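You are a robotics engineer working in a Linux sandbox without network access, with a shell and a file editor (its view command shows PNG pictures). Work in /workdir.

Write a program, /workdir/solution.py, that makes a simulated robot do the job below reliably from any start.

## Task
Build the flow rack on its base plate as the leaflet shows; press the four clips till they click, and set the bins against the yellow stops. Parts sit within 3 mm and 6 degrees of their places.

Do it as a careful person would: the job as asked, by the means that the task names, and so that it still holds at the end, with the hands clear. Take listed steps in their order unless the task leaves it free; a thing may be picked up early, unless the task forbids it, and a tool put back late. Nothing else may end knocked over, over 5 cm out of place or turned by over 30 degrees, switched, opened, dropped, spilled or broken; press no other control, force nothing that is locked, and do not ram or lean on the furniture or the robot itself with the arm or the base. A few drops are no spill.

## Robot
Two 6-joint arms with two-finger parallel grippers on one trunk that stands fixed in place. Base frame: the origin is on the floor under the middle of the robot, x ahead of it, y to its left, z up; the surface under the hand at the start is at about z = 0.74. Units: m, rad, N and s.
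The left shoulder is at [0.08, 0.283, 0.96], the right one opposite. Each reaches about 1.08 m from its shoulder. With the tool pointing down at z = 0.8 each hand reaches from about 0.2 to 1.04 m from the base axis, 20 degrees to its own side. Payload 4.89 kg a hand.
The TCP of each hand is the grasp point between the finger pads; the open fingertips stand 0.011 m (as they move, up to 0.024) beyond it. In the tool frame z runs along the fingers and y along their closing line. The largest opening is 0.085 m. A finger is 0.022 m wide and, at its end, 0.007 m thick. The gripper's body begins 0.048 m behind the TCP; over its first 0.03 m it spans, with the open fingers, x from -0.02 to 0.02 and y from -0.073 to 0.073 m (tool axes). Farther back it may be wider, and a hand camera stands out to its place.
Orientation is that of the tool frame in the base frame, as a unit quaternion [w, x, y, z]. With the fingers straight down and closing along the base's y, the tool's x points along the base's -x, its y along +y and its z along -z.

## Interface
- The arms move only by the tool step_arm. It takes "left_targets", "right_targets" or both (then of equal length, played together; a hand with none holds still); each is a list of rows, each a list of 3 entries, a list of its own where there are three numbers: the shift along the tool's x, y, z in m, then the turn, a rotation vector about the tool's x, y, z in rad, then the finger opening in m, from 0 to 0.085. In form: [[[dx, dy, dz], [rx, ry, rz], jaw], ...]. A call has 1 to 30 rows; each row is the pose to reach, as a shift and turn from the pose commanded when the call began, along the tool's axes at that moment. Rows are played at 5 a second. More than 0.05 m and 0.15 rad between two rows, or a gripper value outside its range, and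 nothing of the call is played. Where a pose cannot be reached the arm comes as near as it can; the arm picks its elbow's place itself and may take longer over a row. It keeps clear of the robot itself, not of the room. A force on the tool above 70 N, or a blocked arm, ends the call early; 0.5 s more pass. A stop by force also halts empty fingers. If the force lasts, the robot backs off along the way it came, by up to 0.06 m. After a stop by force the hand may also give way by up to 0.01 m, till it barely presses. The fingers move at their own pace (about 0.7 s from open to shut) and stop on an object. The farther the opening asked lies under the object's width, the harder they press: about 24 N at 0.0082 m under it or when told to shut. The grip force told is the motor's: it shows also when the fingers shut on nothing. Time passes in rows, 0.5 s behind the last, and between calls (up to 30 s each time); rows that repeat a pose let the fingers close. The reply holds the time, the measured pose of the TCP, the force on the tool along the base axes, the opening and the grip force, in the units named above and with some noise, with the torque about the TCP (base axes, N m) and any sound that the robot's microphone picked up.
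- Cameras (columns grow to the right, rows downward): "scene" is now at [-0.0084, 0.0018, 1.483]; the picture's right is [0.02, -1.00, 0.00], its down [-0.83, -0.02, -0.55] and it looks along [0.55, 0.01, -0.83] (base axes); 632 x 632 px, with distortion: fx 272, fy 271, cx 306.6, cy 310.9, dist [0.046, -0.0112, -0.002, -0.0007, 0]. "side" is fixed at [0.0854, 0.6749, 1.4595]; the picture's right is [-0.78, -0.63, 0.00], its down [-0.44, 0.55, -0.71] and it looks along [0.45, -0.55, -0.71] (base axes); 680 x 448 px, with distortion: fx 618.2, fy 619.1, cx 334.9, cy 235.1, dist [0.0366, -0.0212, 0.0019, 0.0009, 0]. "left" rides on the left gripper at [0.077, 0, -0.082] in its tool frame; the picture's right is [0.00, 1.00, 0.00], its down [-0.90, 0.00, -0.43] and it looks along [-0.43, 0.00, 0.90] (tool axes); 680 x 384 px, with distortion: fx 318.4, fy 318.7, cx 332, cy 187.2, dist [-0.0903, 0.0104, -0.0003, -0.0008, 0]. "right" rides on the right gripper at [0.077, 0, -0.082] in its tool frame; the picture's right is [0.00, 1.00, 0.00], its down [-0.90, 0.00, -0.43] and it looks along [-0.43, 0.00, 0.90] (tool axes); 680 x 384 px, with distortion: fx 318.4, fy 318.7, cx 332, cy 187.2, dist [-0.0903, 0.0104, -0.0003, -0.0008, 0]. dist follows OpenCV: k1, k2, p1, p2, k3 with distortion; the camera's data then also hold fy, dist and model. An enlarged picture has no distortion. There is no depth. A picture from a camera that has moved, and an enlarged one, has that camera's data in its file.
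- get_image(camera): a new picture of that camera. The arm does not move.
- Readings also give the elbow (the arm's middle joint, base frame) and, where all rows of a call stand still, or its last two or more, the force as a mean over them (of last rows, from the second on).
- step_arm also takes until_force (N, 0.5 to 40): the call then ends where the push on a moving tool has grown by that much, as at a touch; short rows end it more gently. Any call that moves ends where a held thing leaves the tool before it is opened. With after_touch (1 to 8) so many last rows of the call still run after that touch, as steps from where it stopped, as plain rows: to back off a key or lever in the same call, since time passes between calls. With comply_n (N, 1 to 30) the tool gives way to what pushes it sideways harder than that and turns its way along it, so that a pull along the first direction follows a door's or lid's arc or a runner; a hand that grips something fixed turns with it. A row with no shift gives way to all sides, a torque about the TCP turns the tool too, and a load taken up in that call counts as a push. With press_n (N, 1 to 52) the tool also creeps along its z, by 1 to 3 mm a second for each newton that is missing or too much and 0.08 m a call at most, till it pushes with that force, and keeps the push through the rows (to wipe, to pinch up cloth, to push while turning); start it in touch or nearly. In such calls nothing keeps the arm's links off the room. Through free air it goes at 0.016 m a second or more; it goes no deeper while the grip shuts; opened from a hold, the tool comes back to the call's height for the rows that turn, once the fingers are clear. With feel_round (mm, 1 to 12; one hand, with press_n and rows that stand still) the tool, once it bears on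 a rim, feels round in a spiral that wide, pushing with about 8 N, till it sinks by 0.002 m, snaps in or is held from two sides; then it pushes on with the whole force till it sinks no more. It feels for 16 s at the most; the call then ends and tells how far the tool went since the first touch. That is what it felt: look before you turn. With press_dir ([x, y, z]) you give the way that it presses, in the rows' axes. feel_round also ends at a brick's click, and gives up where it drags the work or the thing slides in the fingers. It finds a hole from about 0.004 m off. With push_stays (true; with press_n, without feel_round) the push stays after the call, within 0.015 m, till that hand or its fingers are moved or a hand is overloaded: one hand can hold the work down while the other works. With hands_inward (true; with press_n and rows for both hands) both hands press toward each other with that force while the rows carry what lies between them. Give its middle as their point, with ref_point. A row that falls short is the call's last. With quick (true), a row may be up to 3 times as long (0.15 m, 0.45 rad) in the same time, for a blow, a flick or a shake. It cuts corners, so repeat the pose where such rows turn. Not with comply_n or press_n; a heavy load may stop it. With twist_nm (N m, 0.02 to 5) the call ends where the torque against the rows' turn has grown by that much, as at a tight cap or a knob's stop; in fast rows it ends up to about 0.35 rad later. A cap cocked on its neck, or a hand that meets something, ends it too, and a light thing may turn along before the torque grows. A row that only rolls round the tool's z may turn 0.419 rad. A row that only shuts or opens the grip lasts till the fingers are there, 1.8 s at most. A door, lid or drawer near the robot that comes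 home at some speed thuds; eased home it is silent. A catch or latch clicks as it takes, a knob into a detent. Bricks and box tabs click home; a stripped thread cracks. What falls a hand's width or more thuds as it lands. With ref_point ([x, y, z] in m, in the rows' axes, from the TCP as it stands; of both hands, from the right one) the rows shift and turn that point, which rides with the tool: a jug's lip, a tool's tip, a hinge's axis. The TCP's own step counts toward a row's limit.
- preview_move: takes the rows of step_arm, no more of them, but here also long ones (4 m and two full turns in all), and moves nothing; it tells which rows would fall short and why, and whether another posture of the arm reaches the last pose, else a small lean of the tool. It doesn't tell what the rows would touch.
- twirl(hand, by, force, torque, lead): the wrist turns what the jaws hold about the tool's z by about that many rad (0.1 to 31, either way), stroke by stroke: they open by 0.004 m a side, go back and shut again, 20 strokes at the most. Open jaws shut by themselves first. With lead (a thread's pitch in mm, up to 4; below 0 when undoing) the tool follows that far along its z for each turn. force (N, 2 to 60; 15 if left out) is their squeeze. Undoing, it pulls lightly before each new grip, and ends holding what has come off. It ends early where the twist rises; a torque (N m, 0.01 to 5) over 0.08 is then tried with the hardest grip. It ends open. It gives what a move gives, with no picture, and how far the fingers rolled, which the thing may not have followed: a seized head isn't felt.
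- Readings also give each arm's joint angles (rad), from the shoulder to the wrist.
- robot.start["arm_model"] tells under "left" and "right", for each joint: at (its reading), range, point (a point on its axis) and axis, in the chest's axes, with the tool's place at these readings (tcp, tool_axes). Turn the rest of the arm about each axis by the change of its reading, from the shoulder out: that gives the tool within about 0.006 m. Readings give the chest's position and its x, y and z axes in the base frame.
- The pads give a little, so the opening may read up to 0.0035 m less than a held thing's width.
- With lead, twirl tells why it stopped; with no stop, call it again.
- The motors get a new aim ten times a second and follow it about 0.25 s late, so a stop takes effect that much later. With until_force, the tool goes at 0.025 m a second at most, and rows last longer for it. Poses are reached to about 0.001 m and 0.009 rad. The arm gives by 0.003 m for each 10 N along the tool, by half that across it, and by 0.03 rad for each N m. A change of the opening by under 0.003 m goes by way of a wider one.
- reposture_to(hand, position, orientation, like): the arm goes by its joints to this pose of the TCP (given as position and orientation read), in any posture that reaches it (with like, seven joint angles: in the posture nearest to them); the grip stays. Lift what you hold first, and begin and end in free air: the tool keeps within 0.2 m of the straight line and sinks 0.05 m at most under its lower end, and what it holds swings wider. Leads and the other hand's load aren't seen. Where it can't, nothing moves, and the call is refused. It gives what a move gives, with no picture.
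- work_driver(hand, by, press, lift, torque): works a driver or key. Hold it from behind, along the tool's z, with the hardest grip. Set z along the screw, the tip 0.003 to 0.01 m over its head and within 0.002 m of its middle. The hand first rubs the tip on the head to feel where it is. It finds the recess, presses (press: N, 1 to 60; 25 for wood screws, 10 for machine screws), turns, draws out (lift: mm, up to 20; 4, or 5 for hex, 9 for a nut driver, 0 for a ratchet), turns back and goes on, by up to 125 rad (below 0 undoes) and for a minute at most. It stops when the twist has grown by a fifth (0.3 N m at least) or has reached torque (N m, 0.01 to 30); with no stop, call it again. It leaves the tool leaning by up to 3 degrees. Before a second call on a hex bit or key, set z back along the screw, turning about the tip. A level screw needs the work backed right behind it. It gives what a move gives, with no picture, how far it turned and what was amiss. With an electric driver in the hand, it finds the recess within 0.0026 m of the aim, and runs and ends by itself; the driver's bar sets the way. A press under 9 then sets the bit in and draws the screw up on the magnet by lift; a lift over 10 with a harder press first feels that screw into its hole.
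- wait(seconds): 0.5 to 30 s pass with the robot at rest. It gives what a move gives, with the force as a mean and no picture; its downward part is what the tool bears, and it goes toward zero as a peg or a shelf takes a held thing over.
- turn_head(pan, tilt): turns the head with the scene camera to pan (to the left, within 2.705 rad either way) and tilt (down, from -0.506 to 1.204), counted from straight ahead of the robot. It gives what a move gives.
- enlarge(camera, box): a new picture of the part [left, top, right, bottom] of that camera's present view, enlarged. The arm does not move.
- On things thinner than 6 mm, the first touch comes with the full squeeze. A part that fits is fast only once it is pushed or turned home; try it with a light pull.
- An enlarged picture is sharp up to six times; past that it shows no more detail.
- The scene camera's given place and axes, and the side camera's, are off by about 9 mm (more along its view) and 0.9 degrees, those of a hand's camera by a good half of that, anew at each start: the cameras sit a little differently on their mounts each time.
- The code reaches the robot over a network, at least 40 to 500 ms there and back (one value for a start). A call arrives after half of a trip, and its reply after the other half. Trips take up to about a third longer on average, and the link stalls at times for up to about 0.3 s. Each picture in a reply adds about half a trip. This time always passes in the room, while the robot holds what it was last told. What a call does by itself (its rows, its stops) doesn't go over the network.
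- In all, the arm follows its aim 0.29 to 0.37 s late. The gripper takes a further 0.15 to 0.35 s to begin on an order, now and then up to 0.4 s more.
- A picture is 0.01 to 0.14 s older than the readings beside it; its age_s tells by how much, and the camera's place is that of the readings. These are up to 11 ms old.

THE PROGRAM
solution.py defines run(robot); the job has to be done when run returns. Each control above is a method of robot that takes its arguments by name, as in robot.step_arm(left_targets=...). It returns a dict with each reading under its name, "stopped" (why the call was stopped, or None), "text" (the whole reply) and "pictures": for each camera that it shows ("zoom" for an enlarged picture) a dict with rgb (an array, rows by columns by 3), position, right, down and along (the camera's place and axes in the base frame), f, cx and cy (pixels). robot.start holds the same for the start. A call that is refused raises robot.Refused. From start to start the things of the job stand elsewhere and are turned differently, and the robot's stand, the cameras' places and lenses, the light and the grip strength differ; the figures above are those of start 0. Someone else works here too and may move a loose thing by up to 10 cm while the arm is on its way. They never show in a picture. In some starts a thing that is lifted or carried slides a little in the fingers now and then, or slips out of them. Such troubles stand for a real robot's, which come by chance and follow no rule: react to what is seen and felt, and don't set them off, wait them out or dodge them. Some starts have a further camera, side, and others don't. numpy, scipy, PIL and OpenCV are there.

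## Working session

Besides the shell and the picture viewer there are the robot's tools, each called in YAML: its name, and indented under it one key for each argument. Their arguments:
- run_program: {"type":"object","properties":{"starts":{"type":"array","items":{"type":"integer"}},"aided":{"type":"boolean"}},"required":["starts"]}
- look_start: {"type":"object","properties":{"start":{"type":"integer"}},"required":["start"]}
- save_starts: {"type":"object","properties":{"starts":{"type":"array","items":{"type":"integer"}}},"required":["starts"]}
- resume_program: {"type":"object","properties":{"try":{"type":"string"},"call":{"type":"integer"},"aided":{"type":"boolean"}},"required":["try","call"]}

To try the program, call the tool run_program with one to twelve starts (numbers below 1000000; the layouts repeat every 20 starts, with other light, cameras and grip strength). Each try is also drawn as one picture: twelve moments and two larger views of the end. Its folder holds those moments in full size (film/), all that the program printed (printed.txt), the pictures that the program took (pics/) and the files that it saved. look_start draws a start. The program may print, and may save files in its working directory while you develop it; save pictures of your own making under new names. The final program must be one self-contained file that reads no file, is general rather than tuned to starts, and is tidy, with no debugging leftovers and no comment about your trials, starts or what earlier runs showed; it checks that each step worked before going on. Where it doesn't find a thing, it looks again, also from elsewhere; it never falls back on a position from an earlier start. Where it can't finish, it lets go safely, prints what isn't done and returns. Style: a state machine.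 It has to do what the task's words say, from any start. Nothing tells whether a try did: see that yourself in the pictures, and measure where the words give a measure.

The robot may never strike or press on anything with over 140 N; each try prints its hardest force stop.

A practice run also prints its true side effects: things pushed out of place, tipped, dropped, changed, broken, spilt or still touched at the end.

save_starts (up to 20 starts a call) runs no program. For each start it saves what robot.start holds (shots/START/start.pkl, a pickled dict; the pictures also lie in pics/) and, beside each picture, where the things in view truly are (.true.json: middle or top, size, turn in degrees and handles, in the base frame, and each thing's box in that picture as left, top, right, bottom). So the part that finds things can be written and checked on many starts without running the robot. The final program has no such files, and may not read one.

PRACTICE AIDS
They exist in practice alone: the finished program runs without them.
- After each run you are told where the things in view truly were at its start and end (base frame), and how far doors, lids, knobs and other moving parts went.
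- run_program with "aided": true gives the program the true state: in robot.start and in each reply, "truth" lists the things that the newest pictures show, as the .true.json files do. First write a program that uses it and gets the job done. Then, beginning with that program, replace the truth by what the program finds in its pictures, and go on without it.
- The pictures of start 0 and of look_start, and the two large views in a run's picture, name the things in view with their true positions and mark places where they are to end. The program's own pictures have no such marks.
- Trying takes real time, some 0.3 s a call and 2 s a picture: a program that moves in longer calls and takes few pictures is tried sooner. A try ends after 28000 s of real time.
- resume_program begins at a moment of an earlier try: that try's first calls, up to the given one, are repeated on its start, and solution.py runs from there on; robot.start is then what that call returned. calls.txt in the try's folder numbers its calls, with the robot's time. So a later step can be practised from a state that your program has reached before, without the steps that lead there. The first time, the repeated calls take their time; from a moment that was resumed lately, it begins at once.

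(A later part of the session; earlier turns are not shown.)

```bash
cd /workdir; cat src/h_job.py src/z_dev.py
```

```text
# ------------------------------------------------------------------------------- the state machine

TABLE_HEIGHT = 0.74
HEAD_TURNS = ((0, 0.9), (-0.5, 0.9), (0.5, 0.9))
CALIBRATION_VIEWS = ((-1.6, 0.15, 0), (0, 0.45, 0.12), (0, -0.1, -0.12), (1.6, 0.15, 0))
SURVEY_POINTS = ((0.11, 0.15), (-0.06, 0.13), (-0.22, 0.15), (-0.22, -0.17), (-0.06, -0.15), (0.11, -0.17))
WIGGLES = np.array([(0, 0, 0), (0, 0, 0), (1.5, 0, 0), (-1.5, 0, 0), (0, 1.5, 0), (0, -1.5, 0)]) * MM
IN_FINGERS = (0.015, 0.0005, 0.015, 0, 0.3, 0.02)
SLIDES = list(itertools.product((0, -5 * MM, 5 * MM), (0, 6 * MM, 12 * MM, -6 * MM), (0, -0.12, 0.12)))
LEAST_SLIDE = (1.3 * MM, 2.2 * MM, 1.6 * DEG)
MOST_ROUNDS, MOST_SURVEYS, MOST_HALTS = 9, 3, 60


class State(Enum):
    FIND_PLATE = auto()
    CALIBRATE = auto()
    SURVEY = auto()
    CHOOSE = auto()
    APPROACH = auto()
    GRASP = auto()
    CARRY = auto()
    ALIGN = auto()
    SEAT = auto()
    RELEASE = auto()
    PRESS = auto()
    VERIFY = auto()
    RECOVER = auto()
    SEARCH = auto()
    INSPECT = auto()
    WITHDRAW = auto()
    END = auto()


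class Job:
    """The state machine. Each state is a method of the same name that returns the next state."""

    def __init__(self, robot):
        self.robot = robot
        self.arms = [Arm(robot, "left"), Arm(robot, "right")]
        self.bench = None
        self.planner = None
        self.plan = None
        self.load = None
        self.trouble_spots = []
        self.rounds = Counter()
        self.surveys = Counter()
        self.seatings = 0

    def run(self):
        state, halts = State.FIND_PLATE, 0
        while state is not State.END and halts < MOST_HALTS + 5:
            try:
                state = getattr(self, state.name.lower())()
            except (Halted, self.robot.Refused) as trouble:
                print(f"{self.place or 'rack'}, {state.name.lower()}: {trouble}")
                halts += 1
                state = State.RECOVER if halts < MOST_HALTS else State.WITHDRAW
        undone = [str(place) for place in PLACES if not self.bench or place not in self.bench.placed]
        print(f"Not done: {', '.join(undone)}." if undone else "The flow rack is built.")

    @property
    def place(self):
        """The first place in the leaflet's order that is still empty."""
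        return self.bench and first_of(place for place in PLACES if place not in self.bench.placed)

    # Moving and looking

    def engage(self, arm):
        """Gives the bench to one arm; the other goes to rest."""
        for other in self.arms:
            if other is not arm and not other.resting:
                self.travel(other.rest, other)
        self.arm = arm or self.arm

    def way_to(self, tool, arm):
        """A route to the pose that the robot can follow, or None."""
        routes = (self.planner.route(arm, tool, self.load, extra) for extra in (0, 0.04, 0.1))
        return first_of(route for route in routes if arm.can_follow(route))

    def travel(self, tool, arm=None):
        arm = arm or self.arm
        if not (route := self.way_to(tool, arm)):
            raise Halted("there is no route in reach")
        arm.follow(route)

    def go_to_best(self, options):
        """Goes to the cheapest of the options (cost, arm, tool pose) that is in reach, if any."""
        options = [(cost + arm.strain(tool) + arm.resting, arm, tool) for cost, arm, tool in options]
        for cost, arm, tool in sorted(options, key=lambda option: option[0]):
            if np.isfinite(cost) and self.planner.is_free(arm, tool):
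                self.engage(arm)
                if route := self.way_to(tool, arm):
                    arm.follow(route)
                    return True
        return False

    def look(self, point, distance, heading, slant, outline, arms=None):
        """Views of the outline from about the given side of the point: one, or none if out of reach."""
        options = [(15 * abs(more), arm, arm.lookout(point, distance, heading + about, slant + more))
                   for arm in arms or self.arms for more in (0, 0.15, -0.15, 0.3, -0.3, 0.5)
                   for about in ((0,) if arms else (0, np.pi))]
        if not self.go_to_best(options):
            return []
        if self.arm.jaw < OPEN:
            self.arm.set_jaw(OPEN)
        return [self.arm.view(outline)]

    def look_closely(self, point, radius):
        """Views of the point from two sides."""
        heading = heading_of(self.bench.frame) + 0.7 * self.rounds[self.place]
        return [view for turn_by, slant in ((0, 0.35), (np.pi / 2, -0.15))
                for view in self.look(point, 0.33, heading + turn_by, slant, around(point, radius))]

    def scene_view(self, camera_pose, points):
        picture = enlarged(self.robot, "scene", camera_pose, points)
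        return View(picture, camera_pose_of(picture))

    # Getting to know the bench

    def find_plate(self):
        for arm in self.arms:
            if not arm.resting:
                raised = shifted(arm.aim, (arm.rest[2, 3] - arm.aim[2, 3]) * Z)
                arm.follow(line(arm.aim, raised, FAST) + arm.swing(raised, arm.rest))
        picture = self.robot.start["pictures"]["scene"]
        for head in (None, *HEAD_TURNS):
            if head:
                self.robot.turn_head(pan=head[0], tilt=head[1])
                picture = self.robot.get_image(camera="scene")["pictures"]["scene"]
            wide = self.scene_view(camera_pose_of(picture), around((0.65, 0, TABLE_HEIGHT), 0.55))
            for find in spot_plate(wide, TABLE_HEIGHT):
                close = self.scene_view(wide.pose, around([find.position, find.position + 0.2 * Z], 0.42))
                plate = fit_plate(close, find, np.arange(4) * np.pi / 2)
                if plate.score > SURE:
                    self.bench = Bench(plate.standing_on(TABLE_HEIGHT))
                    self.bench.find_leaflet(close, plate.pose)
                    self.planner = Planner(self.bench, self.arms)
                    return State.CALIBRATE
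        return State.END

    def calibrate(self):
        bench, sightings = self.bench, []
        plate = bench.plate
        for arm in self.arms:
            bearing = arm.bearing(plate.position)
            for turn_by, slant, aside in CALIBRATION_VIEWS:
                point = plate.position + turned(turn(Z, bearing), aside * Y)
                for view in self.look(point, 0.4, bearing + turn_by, slant, around(plate.corners, 0.03), [arm]):
                    seen = fit_plate(view, plate, [0] if sightings else np.arange(4) * np.pi / 2)
                    if seen.score > DOUBTFUL:
                        sightings.append((arm, view, seen.pose))
                        plate = seen
        if min(sum(arm is other for other, _, _ in sightings) for arm in self.arms) < 3:
            self.bench = None
            raise Halted("the hand cameras do not see the base plate well enough")
        plate = calibrated(plate, sightings, (1.5, 2, 1, 0.7))
        bench.leaflet = bench.leaflet.at(plate.pose @ inverse(bench.frame) @ bench.leaflet.pose)
        bench.plate = plate
        return State.SURVEY

    def survey(self):
        bench, count = self.bench, self.surveys[self.place]
        self.surveys[self.place] += 1
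        views = []
        for x, y in SURVEY_POINTS[::self.arm.outward]:
            outline = moved(bench.frame, box((-115, 115), (-205, 205), (0,)) + (x, y, 0))
            views += self.look(outline.mean(0), 0.42, heading_of(bench.frame), (0.1, 0.4, -0.25)[count % 3], outline)
        bench.leaflet = fit(bench.leaflet, views, ON_LEVEL, bench.things(without=bench.leaflet), (12, 8, 4, 2))
        self.take_stock(views)
        if bench.lacking() and count == 0:
            return State.SURVEY
        return State.CHOOSE

    def take_stock(self, views):
        """Brings the knowledge of the bench up to date with the views."""
        bench = self.bench
        bench.check_loose(views)
        bench.find(views)
        bench.find(views, fallen=True)
        for place in PLACES[::-1]:
            if place in bench.placed and not bench.is_fast(place) and bench.seems_off(place, views):
                del bench.placed[place]
                self.check_place(place)

    def check_place(self, place, views=()):
        """Counts a place as filled if the views, or else closer ones, show its part there."""
        bench, wanted = self.bench, self.bench.wanted(place)
        part = bench.measured(place, views)
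        if not bench.in_place(place, part):
            views = [*views, *self.look_closely(wanted.position, wanted.shape.radius + 0.02)]
            part = bench.measured(place, views)
        if bench.in_place(place, part):
            bench.placed[place] = part
            return
        print(f"{place}: not seen in its place")
        if part.score > SURE:
            bench.loose.append(part)

    # Bringing one part to its place

    def choose(self):
        place = self.place
        if place is None:
            return State.INSPECT
        if not any(part.kind is place.kind for part in self.bench.loose):
            return State.SURVEY if self.surveys[place] < MOST_SURVEYS else State.WITHDRAW
        self.rounds[place] += 1
        if self.rounds[place] > MOST_ROUNDS:
            return State.WITHDRAW
        while plan := self.planner.next_plan(place):
            self.engage(plan.arm)
            refused = [stance.tool for stance, way_in in ((plan.pick, [0 * Z]), (plan.put, plan.target.way_in))
                       if not plan.arm.reaches(visit(stance.tool, way_in))]
            if not refused:
                self.plan = plan
                return State.APPROACH
            self.planner.refusals[plan.arm] += refused
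        return State.SURVEY if self.surveys[place] < MOST_SURVEYS else State.WITHDRAW

    def approach(self):
        arm, bench, plan = self.arm, self.bench, self.plan
        self.trouble_spots = [plan.part.position]
        arm.jaw = OPEN
        self.travel(backed(plan.pick.tool, STANDOFF))
        view = arm.view(around(plan.part.corners, 0.05))
        bench.loose.remove(plan.part)
        seen = best_fit(bench.both_ways(plan.part), [view], ON_LEVEL, bench.things())
        if seen.score < max(0.6 * plan.part.score, DOUBTFUL):
            print(f"{self.place}: the {seen.kind.name} is not where it was")
            return State.SEARCH
        bench.loose.append(seen)
        known = len(bench.loose)
        bench.check_loose([view])
        if len(bench.loose) < known:
            return State.SEARCH
        shift = seen.pose @ inverse(plan.part.pose)
        pick = self.planner.stance(arm, seen.at(shift @ plan.pick.part_pose), plan.hold, bench.things(without=seen),
                                   plan.pick.way_in)
        if not pick or apart(pick.tool, plan.pick.tool)[1] > 10 * DEG:
            return State.CHOOSE
        plan.part, plan.pick = seen, pick
        return State.GRASP

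    def grasp(self):
        arm, plan = self.arm, self.plan
        self.planner.failures[plan.hold] += 1
        arm.jaw = plan.pick.jaw
        arm.move_to(backed(plan.pick.tool, STANDOFF))
        arm.feel_through(plan.pick.tool)
        x, _, z = moved(inverse(arm.pose), plan.pick.tool[:3, 3])
        arm.set_jaw(SHUT)
        if not -4 * MM < arm.width - plan.hold.width < 2.5 * MM or arm.width < MM:
            raise Halted(f"the fingers closed to {arm.width / MM:.0f} mm")
        self.planner.failures[plan.hold] -= 1
        self.bench.loose.remove(plan.part)
        self.load = plan.part.at(pose((x, 0, z)) @ inverse(plan.hold.pose))
        self.seatings, arm.clicked = 0, False
        return State.CARRY

    def put_tool(self, shift):
        """The tool pose that has the load at a shift from where it is to be left."""
        return shifted(self.plan.put.part_pose, shift) @ inverse(self.load.pose)

    def carry(self):
        if way_out := self.plan.pick.way_in[::-1]:
            self.arm.feel_through(*(shifted(self.arm.aim, shift) for shift in way_out))
        self.travel(self.put_tool(self.plan.target.way_in[0] + HOVER))
        return State.ALIGN

    def align(self):
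        arm, plan, tool = self.arm, self.plan, self.arm.pose
        expected = self.load.at(tool @ self.load.pose)
        view = arm.view(around(expected.corners, 0.012))
        guesses = [expected.at(tool @ pose((x, 0, z), angle * Y) @ self.load.pose) for x, z, angle in SLIDES]
        seen = best_fit(guesses, [view], IN_FINGERS, reaches=(3, 2, 1.2, 0.7), axes=tool)
        slide = change_between(self.load.pose, inverse(tool) @ seen.pose) * (1, 0, 1, 0, 1, 0)
        if seen.score > DOUBTFUL and (abs(slide[::2]) > LEAST_SLIDE).any():
            self.load = seen.at(nudged(self.load.pose, slide))
        hold = Hold(inverse(self.load.pose), plan.hold.width)
        put = self.planner.stance(arm, seen.at(plan.put.part_pose), hold, self.bench.things(), plan.target.way_in)
        if put:
            plan.put = put
        elif plan.target.place and apart(hold.pose, plan.hold.pose)[0] > 2 * MM:
            raise Halted("the part has slid too far in the fingers")
        return State.SEAT

    def seat(self):
        arm, target = self.arm, self.plan.target
        wiggle = turned(self.bench.frame, WIGGLES[self.seatings])
        up = self.bench.wanted(target.place).pose[:3, 2] if target.place else Z
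        run_up = target.way_in[-1] - (target.way_in[-1] @ up) * up
        arm.feel_through(*(self.put_tool(shift + wiggle) for shift in target.way_in))
        near, beyond = (self.put_tool(run_up + wiggle + height * up) for height in (3 * MM, -18 * MM))
        arm.follow(line(arm.aim, near, GENTLE) + line(near, beyond, CREEPING), touch=target.push)
        short = (arm.pose - self.put_tool(run_up))[:3, 3] @ up
        if target.place and short > 3 * MM and not arm.clicked:
            print(f"{self.place}: stopped {short / MM:.0f} mm above its place")
            arm.move_to(shifted(arm.aim, target.way_in[-1] - run_up - short * up))
            arm.move_to(self.put_tool(target.way_in[0] + HOVER))
            self.seatings += 1
            if self.seatings == len(WIGGLES):
                raise Halted("the part does not go in")
            return State.ALIGN
        if length(run_up) > MM:
            arm.move_to(self.put_tool((short + 0.5 * MM) * up), CREEPING, touch=3)
        return State.RELEASE

    def release(self):
        arm, place = self.arm, self.plan.target.place
        arm.set_jaw(self.plan.put.jaw)
        self.load = None
        self.trouble_spots = [self.plan.put.part_pose[:3, 3]]
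        arm.move_to(backed(arm.aim, STANDOFF))
        if place is None:
            return State.SEARCH
        return State.PRESS if place.kind is CLIP and not arm.clicked else State.VERIFY

    def press(self):
        """Presses a part that stands in its place home, with the shut fingers."""
        wanted = self.bench.wanted(self.place)
        home = np.append(wanted.position[:2], wanted.top + fingertip(SHUT))
        options = [(0, arm, pose(home + 0.04 * Z, (arm.bearing(home) + about) * Z) @ DOWNWARD)
                   for arm in self.arms for about in (0, 1.5, -1.5)]
        if not self.go_to_best(options):
            raise Halted("no hand can press the part")
        arm = self.arm
        arm.set_jaw(SHUT)
        above = arm.aim
        arm.move_to(shifted(above, -0.06 * Z), GENTLE, touch=1.5 * self.place.push)
        short = arm.pose[2, 3] - home[2]
        arm.move_to(shifted(above, 0.04 * Z))
        arm.set_jaw(OPEN)
        if abs(short) > 2 * MM and not arm.clicked:
            raise Halted(f"the part's top is {short / MM:.0f} mm off")
        return State.VERIFY

    def verify(self):
        bench, place = self.bench, self.place
        self.check_place(place, [self.arm.view(around(bench.wanted(place).corners, 0.02))])
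        if place in bench.placed:
            self.planner.failures.clear()
        return State.SEARCH if place not in bench.placed and bench.lacking() else State.CHOOSE

    # Troubles and the end

    def let_go(self):
        """Sets down what the hand holds, right where it is, and backs the hand out."""
        arm = self.arm
        if self.load and arm.width > MM:
            arm.move_to(shifted(arm.aim, (self.bench.level - arm.aim[2, 3]) * Z), GENTLE, touch=4)
        self.load = None
        if arm.jaw == SHUT:
            arm.set_jaw(min(arm.width + 8 * MM, OPEN))
        if self.bench and not self.planner.is_free(arm, arm.pose):
            arm.move_to(backed(arm.aim, STANDOFF))

    def recover(self):
        arm, plan = self.arm, self.plan
        if self.bench is None:
            return State.FIND_PLATE
        if not self.surveys:
            return State.CALIBRATE
        if self.load and arm.width > MM and plan.target.place:
            self.trouble_spots.insert(0, plan.put.part_pose[:3, 3])
            plan.put, plan.target = plan.pick, Target(plan.pick.part_pose[None], np.zeros(1))
            self.seatings = 0
            return State.CARRY
        if self.load:
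            self.trouble_spots.insert(0, arm.pose[:3, 3])
        self.let_go()
        return State.SEARCH

    def search(self):
        bench, place = self.bench, self.place
        while self.trouble_spots:
            spot = np.append(self.trouble_spots.pop(0)[:2], bench.level + 0.03)
            views = self.look_closely(spot, 0.13)
            if place and bench.lacking()[place.kind]:
                part = bench.measured(place, views)
                if part.score > SURE and coverage(part, views) > 0.6 and bench.in_place(place, part):
                    return State.PRESS if place.push > 10 else State.VERIFY
            self.take_stock(views)
            if not bench.lacking():
                return State.CHOOSE
        return State.SURVEY if self.surveys[place] < MOST_SURVEYS else State.CHOOSE

    def inspect(self):
        self.take_stock(self.look_closely(moved(self.bench.frame, np.array([-0.02, 0, 0.11])), 0.125))
        return State.WITHDRAW if self.place is None else State.CHOOSE

    def withdraw(self):
        self.let_go()
        if self.bench:
            self.engage(None)
        return State.END


def run(robot):
    Job(robot).run()


# ------------------------------------------------------------------ DEV ONLY (never in the final file)
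import pickle as _pickle, time as _time, traceback as _traceback, copy as _copy

def _pack(reply):
    out = {k: v for k, v in reply.items() if k != 'pictures'}
    out['pictures'] = {c: {**p, 'rgb': cv2.imencode('.png', p['rgb'], [cv2.IMWRITE_PNG_COMPRESSION, 1])[1]} for c, p in (reply.get('pictures') or {}).items()}
    return out

class _Recorder:
    def __init__(self, robot):
        self._r = robot; self.start = robot.start; self.Refused = robot.Refused
        self.n = 0; self.t = 0.0; self.last = robot.start
        self._f = open('rec.pkl', 'wb'); _pickle.dump(('start', {}, _pack(robot.start)), self._f)
    def __getattr__(self, name):
        def call(**kw):
            self.n += 1
            try:
                reply = getattr(self._r, name)(**kw)
            except self.Refused as e:
                _pickle.dump((name, kw, str(e)), self._f); raise
            self.t = reply.get('t', self.t); self.last = reply
            _pickle.dump((name, kw, _pack(reply)), self._f); self._f.flush()
            return reply
        return call

def _mm(v): return np.round(np.asarray(v) * 1000, 1).tolist()
def _dp(a, b):
    s = inverse(a) @ b
    return f"{_mm(s[:3, 3])} {np.degrees(rotvec_of(s)).round(1).tolist()}"

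def _instrument(job, log):
    rob = job.robot
    th = lambda t: t and (t.kind.name, t.pose.copy(), t.score)
    states = []
    def snap():
        b, p = job.bench, job.plan
        return dict(n=rob.n, side=job.arm.side, tool=job.arm.pose, load=th(job.load), place=job.place and PLACES.index(job.place),
          loose=b and [th(t) for t in b.loose], placed=b and {PLACES.index(q): th(t) for q, t in b.placed.items()}, leaflet=b and th(b.leaflet),
          plan=p and dict(part=th(p.part), hold=p.hold.pose, width=p.hold.width, pick=p.pick.tool, put=p.put.tool, put_part=p.put.part_pose, to_place=bool(p.target.place)))
    job._states = states
    def wrap(name):
        fn = getattr(job, name)
        def state():
            c0, n0, t0, place, load0, part0 = _time.process_time(), rob.n, rob.t, job.place, job.load, job.plan and job.plan.part
            nxt = None; before = snap()
            try:
                nxt = fn(); return nxt
            except Exception as e:
                nxt = f"!!{type(e).__name__}: {str(e)[:160]}"; raise
            finally:
                states.append((name, before, snap()))
                x = ''; b = job.bench; p = job.plan
                try:
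                    if name in ('find_plate', 'calibrate') and b:
                        x = f"plate {_mm(b.frame[:3, 3])} {np.degrees(heading_of(b.frame)):.2f} s{b.plate.score:.2f} " + ' '.join(_dp(np.eye(4), a.mount) for a in job.arms)
                    if name in ('survey', 'search'):
                        x = f"lack {[(k.name, n) for k, n in b.lacking().items()]} " + (' '.join(f"{t.kind.name[:3]}{t.score:.2f}" for t in b.loose) if name == 'survey' else '')
                    if name == 'choose' and nxt is State.APPROACH:
                        tl = lambda s: int(round(np.degrees(np.arccos(-s.tool[2, 2].clip(-1, 1)))))
                        x = f"{p.arm.side} {p.part.kind.name} at {_mm(p.part.position)} -> {p.target.place or _mm(p.put.part_pose[:3, 3])} h{p.hold.cost} w{p.hold.width * 1000:.0f} tilt {tl(p.pick)}/{tl(p.put)} gap {(p.pick.jaw - p.hold.width) * 500:.1f}/{(p.put.jaw - p.hold.width) * 500:.1f}"
                    if name == 'approach': x = f"s{part0.score:.2f}->{p.part.score:.2f} {_mm(p.part.position - part0.position)}"
                    if name == 'grasp': x = f"w{job.arm.width * 1000:.1f}"
                    if name == 'align' and job.load: x = f"inhand {'SLID ' if job.load is not load0 else ''}{_mm((inverse(job.arm.pose) @ _LAST[0].pose - load0.pose)[:3, 3])} {np.degrees(rotvec_of(inverse(job.arm.pose) @ _LAST[0].pose @ inverse(load0.pose))).round(1).tolist()} s{_LAST[0].score:.2f}"
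                    if name == 'seat' and job.load: x = f"off {_dp(p.put.part_pose, job.arm.pose @ job.load.pose)} F{job.arm.reading('ft_force').round(1).tolist()} click {job.arm.clicked}"
                    if name == 'verify': x = f"s{_LAST[0].score:.2f} {_dp(b.frame @ place.pose, _LAST[0].pose)}"
                    if name == 'inspect': x = ' '.join(f"{t.kind.name[:3]}{t.score:.2f}/{deviation(t, b.frame @ q.pose)[0] * 1000:.1f}" for q, t in b.placed.items())
                except Exception as e:
                    x = f'log error {e!r}'
                log(f"#{n0:<4}{t0:6.0f}+{rob.t - t0:<3.0f} c{_time.process_time() - c0:<4.1f} {name:9}{str(place) + ' ' if name == 'choose' else ''}{'' if isinstance(nxt, State) and nxt.value == State[name.upper()].value + 1 else '>' + getattr(nxt, 'name', str(nxt)) + ' '}{x}")
        setattr(job, name, state)
    for s in State:
        if s is not State.END: wrap(s.name.lower())

_LAST = [None]
_best_fit = best_fit
def best_fit(*a, **k):
    _LAST[0] = _best_fit(*a, **k); return _LAST[0]

_DROPS = 0.0

def _add_drops(job, log):
    rng = np.random.default_rng(int(job.robot.start['pictures']['scene']['rgb'].sum()))
    chosen = {p for p in PLACES if rng.random() < _DROPS or p.kind is SIGN}
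    plain, withdraw = job.carry, job.withdraw
    def carry():
        if job.plan.target.place not in chosen or job.plan.pick.way_in: return plain()
        chosen.discard(job.place); arm = job.arm
        route = job.way_to(job.put_tool(job.plan.target.way_in[0] + HOVER), arm)
        if not route: return plain()
        k = int(rng.integers(5, 19)); tools = (route + [route[-1]] * 25)[:k + 3]
        rows = arm.rows(tools)
        for row in rows[arm.side + '_targets'][k:]: row[2] = min(arm.width + 5 * MM, OPEN)
        arm.reply = job.robot.step_arm(**rows); arm.aim = arm.pose; arm.jaw = rows[arm.side + '_targets'][-1][2]
        arm.follow([arm.aim]); arm.set_jaw(SHUT)
        raise Halted(f'DROP {job.place} row {k}/{len(route)} at {_mm(moved(inverse(job.bench.frame), arm.pose[:3, 3]))}')
    def skip():
        if job.bench and job.place and PLACES.index(job.place) >= 10 and job.place.kind is not TRACK:
            log(f'GAVE UP {job.place}'); job.let_go()
            w = job.bench.wanted(job.place); job.bench.placed[job.place] = w.at(shifted(w.pose, 5 * Y)); return State.CHOOSE
        return withdraw()
    job.carry, job.withdraw = carry, skip

def run(robot):
    job = Job(_Recorder(robot)); f = open('log.txt', 'w')
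    if _DROPS: _add_drops(job, lambda s: print(s, file=f, flush=True))
    _instrument(job, lambda s: print(s, file=f, flush=True))
    try:
        job.run()
    except Exception:
        _traceback.print_exc(file=f); f.flush(); print(_traceback.format_exc()[-700:])
    _pickle.dump(job._states, open('states.pkl', 'wb'))
    if job.bench: np.save('frame.npy', job.bench.frame)
```

```bash
cd /workdir; cat src/c_kinds.py; cat src/d_vision.py
```

```text
# ------------------------------------------------------------------------- the parts and the leaflet

UPRIGHT, HALF_TURN = np.eye(4), turn(Z, np.pi)
OVERTURNED, ON_SIDE, ON_END = turn(X, np.pi), turn(X, np.pi / 2), turn(Y, np.pi / 2)
FULL_CIRCLE = np.arange(0, 360, 15) * DEG
MAKESHIFT = 8


@dataclass(frozen=True, eq=False)
class Hold:
    """A way to hold a part: the tool's pose in the part's frame and the width between the fingers.

    One that costs MAKESHIFT or more serves only to shift or turn the part on the table.
    """
    pose: np.ndarray
    width: float
    cost: float = 0.0


def holds(axis, width, spot, depths, cost=0.0, shifts=(0,)):
    """The holds that close along an axis of the part and come at a spot from all round (in mm).

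    The fingertips reach one of the depths beyond the spot. A shift sets the hand along the part toward
    its camera's side, so that the camera sees the end of a long part. Later depths and shifts cost more.
    """
    found, lengthwise = [], np.cross(axis, Z)
    for (deep, depth), (far, shift) in itertools.product(enumerate(depths), enumerate(shifts)):
        for closing, lean in itertools.product((axis, -axis), FULL_CIRCLE):
            along = turned(turn(axis, lean), -Z if lengthwise.any() else X)
            to_camera = np.cross(closing, along)
            tips = np.add(spot, depth * along + shift * np.sign(to_camera @ lengthwise) * lengthwise) * MM
            tool = pose(tips - fingertip(width * MM) * along)
            tool[:3, :3] = np.column_stack([to_camera, closing, along])
            found.append(Hold(tool, width * MM, cost + 1.5 * deep + far))
    return found


def makeshifts(*pinches):
    """Makeshift holds, from the axis, the width and the spot of each pinch."""
    return [hold for pinch in pinches for hold in holds(*pinch, (5,), MAKESHIFT)]


def nips(axis, width, spot, cost):
    """The holds that take the sign with the fingertips' very edges where it lies flat."""
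    found = []
    for hold in holds(axis, width, spot, (0,), cost):
        across, _, along = hold.pose[0, :3]
        if abs(along) > 0.6:
            shift = np.sign(along) * (0.8 - 11 * abs(across)) * MM * X
            found.append(replace(hold, pose=shifted(hold.pose, shift)))
    return found


@dataclass(frozen=True, eq=False)
class Kind:
    """A kind of thing.

    Rests are the ways it can lie, the best first. Twins are the turns that leave it looking the same,
    besides any turn about its spin axis. Footings are the heights above the table where it may be laid
    out, and cradles the poses in the rack's frame where it can be left safely.
    """
    name: str
    shape: Shape
    rests: tuple = (UPRIGHT,)
    twins: tuple = (UPRIGHT,)
    holds: list = ()
    spin_axis: np.ndarray = None
    footings: tuple = (0.0,)
    cradles: tuple = ()

    @cached_property
    def likenesses(self):
        if self.spin_axis is None:
            return np.array(self.twins)
        return np.array([turn(self.spin_axis, angle) @ twin for twin in self.twins for angle in FULL_CIRCLE])

    @cached_property
    def attitudes(self):
        """The rests and, some 15 degrees apart, all other ways it can be tilted."""
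        attitudes = list(self.rests)
        for up in all_round(600):
            if (np.array(attitudes)[:, 2, :3] @ self.likenesses[:, :3, :3] @ up).max() < np.cos(15 * DEG):
                attitudes.append(turn_onto(up, Z))
        return attitudes


def post_kind(name, colour, size):
    return Kind(name, pipe_shape(colour, size), (UPRIGHT, ON_END), (UPRIGHT, OVERTURNED),
                holds(Y, 28, (0, 0, size / 2 - 20), (14, 6))
                + makeshifts((Y, 28, (0, 0, 0)), (Y, 28, (0, 0, size / 2 - 6))), spin_axis=Z)


def bin_kind(colour):
    return Kind(f"{colour} bin", bin_shape(colour), (UPRIGHT, ON_END, ON_SIDE, ON_SIDE.T, ON_END.T, OVERTURNED),
                holds=holds(Y, 48, (4, 0, 6), (12, 4)) + holds(X, 2.5, (38.75, 0, 10), (8,), 5)
                + makeshifts(*((axis, width, (8, y, z)) for y in (-22.75, 22.75)
                               for axis, width, z in ((Y, 2.5, 10), (Z, 42, 0)))))


LONG_POST = post_kind("cream post", "grey", 95)
SHORT_POST = post_kind("blue post", "blue", 70)
SADDLE = Kind("saddle", saddle_shape(), (UPRIGHT, turn(Y, 83 * DEG), ON_SIDE, OVERTURNED), (UPRIGHT, HALF_TURN),
              holds(X, 42.6, (0, 0, 6), (14, 6)) + holds(X, 35.6, (0, 0, 16), (6,), 2)
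              + holds(Y, 36, (0, 0, -8), (7, 1), 2)
              + makeshifts((unit(X + Y), 36, (0, 0, -14)), (unit(X - Y), 36, (0, 0, -14)),
                           (X, 3.5, (16, 0, 15)), (Z, 44, (14, 0, 0)), (Y, 26, (16, 0, 12))))
RAIL = Kind("rail", pipe_shape("grey", 210, ON_SIDE), twins=(UPRIGHT, HALF_TURN),
            holds=[hold for hold in holds(X, 28, (0, 0, 0), (12, 8, 4.5), shifts=(27, 42, 12, 0, -20))
                   + makeshifts((X, 28, (0, 70, 0))) if hold.pose[2, 2] < -0.8],
            spin_axis=Y, footings=(0, 6 * MM, 8 * MM),
            cradles=tuple(pose((-0.01, y, 0.02), np.pi / 2 * Z) for y in (0.16, -0.16)))
CLIP = Kind("clip", clip_shape(), (UPRIGHT, ON_SIDE, ON_END, OVERTURNED), (UPRIGHT, HALF_TURN),
            holds(X, 42.6, (0, 0, -2), (8, 4, 0)) + holds(Y, 24, (0, 0, 11), (12, 4), 3)
            + makeshifts((unit(7 * X + 4 * Y), 48.9, (0, 0, -2)), (unit(7 * X - 4 * Y), 48.9, (0, 0, -2)),
                         (X, 2.2, (20.2, 0, -4)), (Y, 24, (17, 0, 2)), (Z, 2.2, (0, 0, 11.4))))
TRACK = Kind("track", track_shape(), (UPRIGHT, turn(X, 67 * DEG), turn(X, -67 * DEG), OVERTURNED),
             holds=holds(Y, 56, (0, 0, 7), (14, 6, 1), shifts=(18, 32, 0))
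             + makeshifts((X, 4, (-48.6, 0, -12)), (X, 4, (-93, 0, 14)), (Y, 56, (65, 0, 7)), (Y, 56, (-65, 0, 7)),
                          (Y, 3, (0, 26.5, 10)), (Y, 3, (0, -26.5, 10))))
RED_BIN, YELLOW_BIN = bin_kind("red"), bin_kind("yellow")
SIGN = Kind("sign", centred([("green", box((0, 3), (0, 70), (0, 46)))]), (ON_END,), (UPRIGHT, HALF_TURN),
            holds(Y, 70, (0, 0, 8), (8, 2)) + nips(Y, 70, (0, 0, 8), 4) + nips(Z, 46, (0, 0, 0), MAKESHIFT),
            footings=(3 * MM,))
PLATE = Kind("base plate", plate_shape())
STANDS = stand_shapes()
LEAFLET = Kind("leaflet", centred([("grey", prism([(0, 0), (145, 268), (146, 0)], 211))], 12 * MM))


@dataclass(frozen=True, eq=False)
class Place:
    """Where a part belongs, in the rack's frame, and how it gets there.

    The way in is a list of shifts from the place in the part's axes, the last one just clear of it.
    The part is pushed home with push (N). Play tells how far it can be off once it is in.
    """
    kind: Kind
    where: str
    pose: np.ndarray
    way_in: np.ndarray
    push: float
    play: tuple
    carrier: "Place" = None

    def __str__(self):
        return f"{self.kind.name} ({self.where})"


def leaflet_places():
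    """The places of all parts, in the leaflet's order."""
    def place(kind, where, frame, position, way_in, push, play, carrier=None):
        return Place(kind, where, frame @ pose(np.array(position) * MM), np.array(way_in) * MM, push,
                     tuple(np.array(play) * ((MM,) * 3 + (DEG,) * 3)), carrier)

    ends = (("back", 65, 95), ("front", -65, 70))
    sides = (("left", 1), ("right", -1))
    corners = [(f"{end} {side}", x, 85 * way, size) for end, x, size in ends for side, way in sides]
    slope = pose(108.5 * MM * Z, -np.arctan2(25, 130) * Y)
    posts = [place(LONG_POST if x > 0 else SHORT_POST, where, UPRIGHT, (x, y, 8 + size / 2),
                   [(0, 0, 29)], 12, (2, 2, 0, 0, 0, 0)) for where, x, y, size in corners]
    saddles = [place(SADDLE, where, UPRIGHT, (x, y, size + 10), [(0, 0, 24)], 12, (2, 2, 0, 0, 0, 20))
               for where, x, y, size in corners]
    rails = [place(RAIL, end, UPRIGHT, (x, 0, size + 26), [(0, 0, 24)], 8, (1, 20, 0, 0, 0, 0))
             for end, x, size in ends]
    clips = [place(CLIP, where, UPRIGHT, (x, y, size + 30.7), [(0, 0, 20)], 14, (2, 10, 0, 0, 0, 5))
             for where, x, y, size in corners]
    tracks = [place(TRACK, side, slope, (0, 36.3 * way, 14), [(0, 0, 23)], 6, (2, 20, 0, 0, 0, 5))
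              for side, way in sides]
    bins = [place(kind, track.where, track.pose, (-52, 0, 24), [(4, 0, 18)], 4, (20, 3, 0, 0, 0, 3), track)
            for kind, track in ((YELLOW_BIN, tracks[1]), (RED_BIN, tracks[0]))]
    sign = place(SIGN, "front slot", UPRIGHT, (-106, 0, 31), [(-20, 0, 35), (0, 0, 17)], 11,
                 (2, 10, 0, 0, 0, 3))
    return posts + saddles + rails + clips + tracks + bins + [sign]


PLACES = leaflet_places()
KIT = Counter(place.kind for place in PLACES)


# ------------------------------------------------------------------------------------------ vision

COLOURS = ("black", "blue", "green", "grey", "red", "steel", "yellow")
DIRECTIONS = 8
MARGIN = 100
PATCH = 0.06
ON_LEVEL = (0.02, 0.02, 0, 0, 0, 0.3)


def ramp(values, low, high):
    return np.clip((values - low) / (high - low), 0, 1)


def sampled(image, pixels):
    """The image's values at pixels, an array of rows by columns by 2."""
    return cv2.remap(image, pixels.astype(np.float32), None, cv2.INTER_LINEAR)


class View:
    """A picture without distortion, with its camera's pose and the fingers that stand in it.

    The mount is how the camera truly sits against the pose that is told for it.
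    """

    def __init__(self, picture, camera_pose, fingers=(), mount=np.eye(4)):
        self.rgb = cv2.GaussianBlur(picture["rgb"].astype(np.float32), (0, 0), 0.8)
        self.focal = picture["f"]
        self.centre = np.array([picture["cx"], picture["cy"]]) - 0.5
        self.size = np.array(self.rgb.shape[1::-1])
        self.told_pose = camera_pose
        self.pose = camera_pose @ mount
        self.fingers = list(fingers)
        self.coarse = {}
        self.slopes = [cv2.Scharr(self.rgb, -1, *order, scale=1 / 32) for order in ((1, 0), (0, 1))]

    @property
    def eye(self):
        return self.pose[:3, 3]

    def project(self, points):
        local = (points - self.eye) @ self.pose[:3, :3]
        return self.centre + self.focal * local[..., :2] / np.maximum(local[..., 2:], MM)

    def point_at(self, pixel, height):
        """The point at this height that the pixel shows."""
        ray = turned(self.pose, np.append((pixel - self.centre) / self.focal, 1))
        return self.eye + ray * (height - self.eye[2]) / ray[2]

    def scale(self, point):
        """Pixels per metre at the point."""
        return self.focal / max((point - self.eye) @ self.pose[:3, 2], 0.03)

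    @cached_property
    def colours(self):
        """For each colour, a picture of how well it matches; the blue table sets the balance."""
        red, green, blue = self.rgb.transpose(2, 0, 1)
        table = (blue > 1.5 * red) & (green > 1.3 * red) & (blue > green) & (blue < 1.45 * green)
        if table.mean() > 0.01:
            gain = np.array([0.53, 1, 1.32]) / np.median(self.rgb[table], 0)
        else:
            gain = 1 / 120
        balanced = (self.rgb * gain + 0.02).astype(np.float32)
        red, green, blue = balanced.transpose(2, 0, 1)
        warmth, coolness, value = red / green, blue / green, balanced.max(2)
        paleness = balanced.min(2) / value
        bluish = ramp(warmth, 0.85, 0.7) * ramp(coolness, 1.05, 1.18)
        grey = ramp(paleness, 0.6, 0.75) * ramp(value, 0.5, 0.7)
        return {"grey": grey, "steel": grey,
                "blue": bluish * ramp(coolness, 1.4, 1.52) * ramp(value, 0.25, 0.4),
                "black": ramp(value, 0.8, 0.6) * ramp(warmth, 1.5, 1.25) * ramp(coolness, 0.6, 0.8),
                "red": ramp(warmth, 1.2, 1.5) * ramp(coolness, 0.45, 0.65),
                "yellow": ramp(coolness, 0.88, 0.72) * ramp(warmth, 0.82, 0.95) * ramp(warmth, 1.9, 1.6),
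                "green": ramp(warmth, 0.85, 0.72) * ramp(coolness, 1.05, 0.92)}

    @cached_property
    def layers(self):
        """Pictures of the edge strength in each direction, then those of the colours."""
        dx, dy = self.slopes
        xx, yy, xy = (dx * dx).sum(2), (dy * dy).sum(2), (dx * dy).sum(2)
        angle = 0.5 * np.arctan2(2 * xy, xx - yy)
        size = np.maximum(np.sqrt(xx + yy) - 1.5, 0)
        edges = [size / (size + 6) * np.cos(angle - k * np.pi / DIRECTIONS) ** 8 for k in range(DIRECTIONS)]
        return edges + [self.colours[name] for name in COLOURS]

    def coarse_layers(self, shrink):
        """The layers made smaller, with widened edges and a margin."""
        if shrink not in self.coarse:
            spread = np.ones((2 * int(1.4 * shrink + 0.5) + 1,) * 2)
            layers = [cv2.dilate(layer, spread) for layer in self.layers[:DIRECTIONS]]
            layers = [cv2.resize(layer, None, fx=1 / shrink, fy=1 / shrink, interpolation=cv2.INTER_AREA)
                      for layer in layers + self.layers[DIRECTIONS:]]
            self.coarse[shrink] = np.pad((255 * np.array(layers)).astype(np.uint8),
                                         ((0, 0), (MARGIN, MARGIN), (MARGIN, MARGIN)), constant_values=90)
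        return self.coarse[shrink]

    def colour_at(self, points, colour):
        return sampled(self.colours[colour], self.project(points)[None])[0]

    def shows(self, points, blockers=()):
        """Whether each point is in the picture and not behind the fingers or a blocker."""
        pixels = self.project(points)
        seen = ((pixels > 3) & (pixels < self.size - 4)).all(1)
        rays = unit(points - self.eye)
        for blocker in [*self.fingers, *blockers]:
            near = seen & (length(np.cross(rays, blocker.position - self.eye)) < blocker.shape.radius)
            if near.any():
                seen[near] = ~blocker.hides(points[near] - 4 * MM * rays[near], self.eye, 0.7 * MM)
        return seen

    def edge_matches(self, thing, chosen, reach):
        """For chosen edge points of the thing: the nearby edge pixel, its normal and its strength."""
        points, directions = (values[chosen] for values in thing.shape.edges[:2])
        pixels = self.project(moved(thing.pose, points))
        along = unit(self.project(moved(thing.pose, points + MM * directions)) - pixels)
        normals = along[:, ::-1] * (1, -1)
        steps = np.arange(-np.ceil(reach) - 1, np.ceil(reach) + 2)
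        lines = pixels[:, None] + steps[:, None] * normals[:, None]
        slopes = np.stack([sampled(slope, lines) for slope in self.slopes], -1)
        across = length(np.einsum("nscd,nd->nsc", slopes, normals))
        askew = length(np.einsum("nscd,nd->nsc", slopes, along))
        clean = np.maximum(across - 1.5 * askew - 0.5, 0)[:, 1:-1]
        before, here, after = across[:, :-2], across[:, 1:-1], across[:, 2:]
        strength = clean / (clean + 4) * ((here >= before) & (here > after))
        best = np.argmax(strength * np.exp(-0.5 * (steps[1:-1] / reach) ** 2), 1)
        index = np.arange(len(best)), best
        fraction = 0.5 * (after - before)[index] / np.maximum((2 * here - before - after)[index], 1e-3)
        offsets = steps[1:-1][best] + np.clip(fraction, -0.5, 0.5)
        return pixels + offsets[:, None] * normals, normals, strength[index]


@lru_cache(maxsize=20000)
def facing(shape, eye):
    """Indices of the shape's edge points, of its outline and of its skin points seen from the eye."""
    eye = np.array(eye)
    points, _, first, second = shape.edges
    fronts = [np.sum((eye - points) * normals, 1) > 0 for normals in (first, second)]
    on_outline = fronts[0] != fronts[1]
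    creased = fronts[0] & fronts[1] & (np.sum(first * second, 1) < 0.8)
    edges = np.flatnonzero(on_outline | creased)
    edges = edges[~shape.hides(points[edges], eye, -0.05 * MM)]
    points, normals, colours = shape.skin
    squareness = np.sum(unit(eye - points) * normals, 1)
    lots = np.arange(len(points)) * 0.618034 % 1
    skin = np.concatenate([thinned(np.flatnonzero((squareness > lots) & (colours == colour)), 90)
                           for colour in COLOURS])
    skin = skin[~shape.hides(points[skin], eye, -0.05 * MM)]
    return edges, edges[on_outline[edges]], skin


def without_gloss(shape_pose, shape, skin):
    """The skin points that show their colour: level black mirrors the lamps, steep steel the table."""
    _, normals, colours = shape.skin
    level = normals[skin] @ shape_pose[2, :3] > 0.93
    return skin[colours[skin] != np.where(level, "black", "steel")]


def seen_edges(view, thing, blockers):
    edges = facing(thing.shape, tuple(moved(inverse(thing.pose), view.eye).round(3)))[0]
    return edges[view.shows(moved(thing.pose, thing.shape.edges[0][edges]), blockers)]


def edge_misfit(view, thing_pose, points, targets, normals):
    """How far, in pixels, the model's edge points lie off the picture's edges."""
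    return np.sum((view.project(moved(thing_pose, points)) - targets) * normals, 1)


def fit(thing, views, freedom, blockers=(), reaches=(4, 2.5, 1.5, 1), axes=np.eye(4)):
    """The thing moved so that its edges meet those in the views.

    Freedom tells how far it may be off in each of the three shifts and three turns about the axes.
    Edges are sought within each of the reaches (mm) in turn.
    """
    free = np.flatnonzero(freedom)
    basis = np.diag(np.array(freedom, float))[free]
    change = np.zeros(len(free))
    for reach in reaches:
        now = thing.at(nudged(thing.pose, change @ basis, axes))
        matches = []
        for view in views:
            chosen = seen_edges(view, now, blockers)
            if len(chosen) > 10:
                pixels = max(reach * MM * view.scale(now.position), 1.5)
                matches.append((view, pixels, thing.shape.edges[0][chosen],
                                *view.edge_matches(now, chosen, pixels)))
        for _ in range(3):
            poses = [nudged(thing.pose, (change + step) @ basis, axes)
                     for step in [0, *1e-3 * np.eye(len(free))]]
            normal_matrix, pull = 4 * np.eye(len(free)), -4 * change
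            for view, pixels, points, targets, normals, strength in matches:
                misfit, *others = [edge_misfit(view, p, points, targets, normals) for p in poses]
                slopes = (np.array(others) - misfit) / 1e-3
                weights = strength ** 2 / (1 + (misfit / (0.4 * pixels)) ** 2)
                normal_matrix += (slopes * weights) @ slopes.T
                pull -= (slopes * weights) @ misfit
            change = change + np.linalg.solve(normal_matrix, pull)
    return thing.at(nudged(thing.pose, change @ basis, axes))


def coverage(thing, views, blockers=()):
    """The share of the thing that lies in sight in at least one of the views."""
    points = moved(thing.pose, thinned(thing.shape.skin[0], 60))
    return np.any([view.shows(points, blockers) for view in views], 0).mean()


def rated(thing, views, blockers=(), tolerance=MM):
    """The thing with its score: from 0 to 1, how well its outline and colours agree with the views."""
    shape = thing.shape
    strengths, matches = [np.zeros(8)], {}
    for view in views:
        _, outline, skin = facing(shape, tuple(moved(inverse(thing.pose), view.eye).round(3)))
        seen = outline[view.shows(moved(thing.pose, shape.edges[0][outline]), blockers)]
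        if len(seen) < 10:
            continue
        pixels = max(tolerance * view.scale(thing.position), 2)
        targets, normals, strength = view.edge_matches(thing, seen, pixels)
        misfit = edge_misfit(view, thing.pose, shape.edges[0][seen], targets, normals)
        strengths.append(np.minimum(1.6 * strength, 1) * np.exp(-(misfit / pixels) ** 2))
        skin = without_gloss(thing.pose, shape, skin)
        points, paints = moved(thing.pose, shape.skin[0][skin]), shape.skin[2][skin]
        shown = view.shows(points, blockers)
        for paint in set(paints[shown]):
            matches.setdefault(paint, [1, 1]).extend(view.colour_at(points[shown & (paints == paint)], paint))
    colours = np.prod([ramp(np.mean(values), -0.1, 0.75) for values in matches.values()])
    return Thing(shape, thing.pose, thing.kind, float(np.concatenate(strengths).mean() * colours))


def slide_model(view, thing, headings, reach):
    """The thing at the heading and the place within reach where it best meets a coarse picture."""
    shape = thing.shape
    cell = max(1.2 * MM, shape.radius / 65, reach / 45)
    shrink = max(round(2 * cell * view.scale(thing.position)) / 2, 1)
    half = min(int(reach * view.scale(thing.position) / shrink) + 1, MARGIN // 2 - 1)
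    layers = view.coarse_layers(shrink)
    windows = np.lib.stride_tricks.sliding_window_view(layers, (2 * half + 1,) * 2, axis=(1, 2))

    def response(layer, pixels):
        corners = np.round((pixels + 0.5) / shrink - 0.5).astype(int) + MARGIN - half
        columns, rows = np.clip(corners, 0, np.array(windows.shape[2:0:-1]) - 1).T
        return (windows[layer, rows, columns].sum(0, dtype=np.uint16) / 255 + 0.8) / (len(pixels) + 1)

    best = thing.at(thing.pose)
    for heading in headings:
        trial = nudged(thing.pose, heading * np.eye(6)[5])
        _, outline, skin = facing(shape, tuple((moved(inverse(trial), view.eye) / 0.03).round() * 0.03))
        outline, skin = thinned(outline, 120), thinned(without_gloss(trial, shape, skin), 40)
        scores = response(DIRECTIONS + np.searchsorted(COLOURS, shape.skin[2][skin]),
                          view.project(moved(trial, shape.skin[0][skin])))
        if scores.max() < 0.2:
            break
        if scores.max() < max(best.score, 0.5):
            continue
        points, directions = (values[outline] for values in shape.edges[:2])
        pixels = view.project(moved(trial, points))
        along = view.project(moved(trial, points + MM * directions)) - pixels
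        layer = np.round(np.arctan2(-along[:, 0], along[:, 1]) * DIRECTIONS / np.pi).astype(int)
        scores = np.minimum(1.15 * scores, 1) * response(layer % DIRECTIONS, pixels)
        if scores.max() > best.score:
            shift = (np.array(np.unravel_index(scores.argmax(), scores.shape))[::-1] - half) * shrink
            trial[:3, 3] = view.point_at(view.project(thing.position) + shift, thing.position[2])
            best = Thing(shape, trial, thing.kind, scores.max())
    return best


def search_patch(views, guess, reach=0.65 * PATCH):
    """Rough finds, each with its view, of a thing tilted like the guess, near it and at any heading."""
    kind = guess.kind
    step = min(15 * DEG, max(7 * MM / guess.shape.radius, 3 * DEG))
    up = turned(inverse(guess.pose), Z)
    alike = np.sum(kind.likenesses[:, :3, :3] @ up @ up > 0.999)
    showing = [view for view in views if view.shows(guess.position[None])[0]]
    showing.sort(key=lambda view: np.abs(view.project(guess.position) / view.size - 0.5).max())
    for view in showing[:2]:
        rough = slide_model(view, guess, np.arange(0, 2 * np.pi / alike, step), reach)
        if rough.score > 0.25:
            yield slide_model(view, rough, np.linspace(-step, step, 7), 10 * MM), view


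def strangeness(view, things, kind):
    """A picture of how much the things leave unexplained that could be a part of this kind."""
    outside, undrawn = np.ones((2, *view.rgb.shape[:2]), np.float32)
    for thing in things:
        strokes = np.stack(edge_strokes(view, thing, seen_edges(view, thing, set(things) - {thing})), 1)
        width = round(2.5 * MM * view.focal / length(thing.position - view.eye)) + 2
        cv2.polylines(undrawn, strokes.round().astype(np.int32), False, 0, width)
        for _, corners in thing.shape.solids[thing.kind in (PLATE, None):]:
            outline = cv2.convexHull(view.project(moved(thing.pose, corners)).round().astype(np.int32))
            cv2.fillConvexPoly(outside, outline, 0.1 if thing.kind is LEAFLET else 0.4)
    slope = length(np.concatenate(view.slopes, 2))
    sharp = ramp(slope - 1.3 * cv2.GaussianBlur(slope, (0, 0), 3), 0.5, 3)
    colour = kind.shape.solids[0][0]
    scale = view.focal / length(things[0].position - view.eye)
    edges, area = (cv2.GaussianBlur(image * outside, (0, 0), 0.4 * min(kind.shape.radius, 0.05) * scale)
                   for image in (sharp * undrawn, np.maximum(view.colours[colour], 0.6 * (colour == "steel"))))
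    return np.sqrt(edges * area * scale)


def edge_strokes(view, thing, chosen):
    """The pixels where the bits of edge round the chosen edge points begin, and those where they end."""
    points, directions = (values[chosen] for values in thing.shape.edges[:2])
    return [view.project(moved(thing.pose, points + way * thing.shape.spacing * directions)) for way in (-0.5, 0.5)]


def best_of(things):
    return max(things, key=lambda thing: thing.score)


def explained(thing, views, blockers):
    """The length of the pictures' edges that the thing accounts for, counting each edge pixel once."""
    total = 1e-9
    for view in views:
        seen, scale = seen_edges(view, thing, blockers), view.scale(thing.position)
        if len(seen) > 10:
            pixels = max(0.5 * MM * scale, 1.2)
            targets, normals, strength = view.edge_matches(thing, seen, pixels)
            misfit = edge_misfit(view, thing.pose, thing.shape.edges[0][seen], targets, normals)
            strength *= np.exp(-(misfit / pixels) ** 2)
            ends = edge_strokes(view, thing, seen)
            strokes = targets + np.linspace(-0.5, 0.5, 25)[:, None, None] * (ends[1] - ends[0])
            canvas = np.zeros(view.size)
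            np.maximum.at(canvas, tuple(np.clip(strokes.round(), 0, view.size - 1).astype(int).T),
                          strength[:, None])
            total += canvas.sum() / view.focal
    return total


def best_fit(guesses, views, freedom, blockers=(), **options):
    """Of the fits that start from each of the guesses, the one that agrees best with the views."""
    fits = [rated(fit(guess, views, freedom, blockers, **options), views, blockers) for guess in guesses]
    if len(fits) == 1:
        return fits[0]
    return max(fits, key=lambda thing: thing.score ** 0.3 * explained(thing, views, blockers))


def deviation(thing, wanted):
    """How far a part is from a pose, and by what angle, leaving out turns that make no difference."""
    kind, step = thing.kind, inverse(wanted) @ thing.pose
    if kind.spin_axis is None:
        return min(apart(twin, step) for twin in kind.twins)
    return length(step[:3, 3]), np.arcsin(min(length(np.cross(turned(step, kind.spin_axis), kind.spin_axis)), 1))


def distinct(finds, count):
    """The best finds, leaving out those that repeat a better one."""
    kept = []
    for find in sorted(finds, key=lambda thing: -thing.score):
        if len(kept) < count and not any(np.less(deviation(find, other.pose), (8 * MM, 0.2)).all()
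                                         for other in kept):
            kept.append(find)
    return kept


def camera_pose_of(picture):
    axes = np.column_stack([picture[name] for name in ("right", "down", "along")])
    return pose(picture["position"], rotvec_of(axes))


def enlarged(robot, camera, camera_pose, points):
    """An enlarged picture from the camera that takes in the points, as far as its view goes."""
    lens = robot.start["pictures"][camera]
    size = np.array(lens["rgb"].shape[1::-1])
    local = moved(inverse(camera_pose), points)
    pixels = (lens["cx"], lens["cy"]) + lens["f"] * local[:, :2] / np.maximum(local[:, 2:], 0.02)
    low = np.clip(pixels.min(0), 0, size - 60)
    high = np.clip(pixels.max(0), low + 60, size)
    return robot.enlarge(camera=camera, box=[int(edge) for edge in (*low, *high)])["pictures"]["zoom"]


def around(points, margin):
    """The points, each moved by the margin to four sides."""
    return (np.reshape(points, (-1, 1, 3)) + margin * np.array([X, -X, Y, -Y])).reshape(-1, 3)
```

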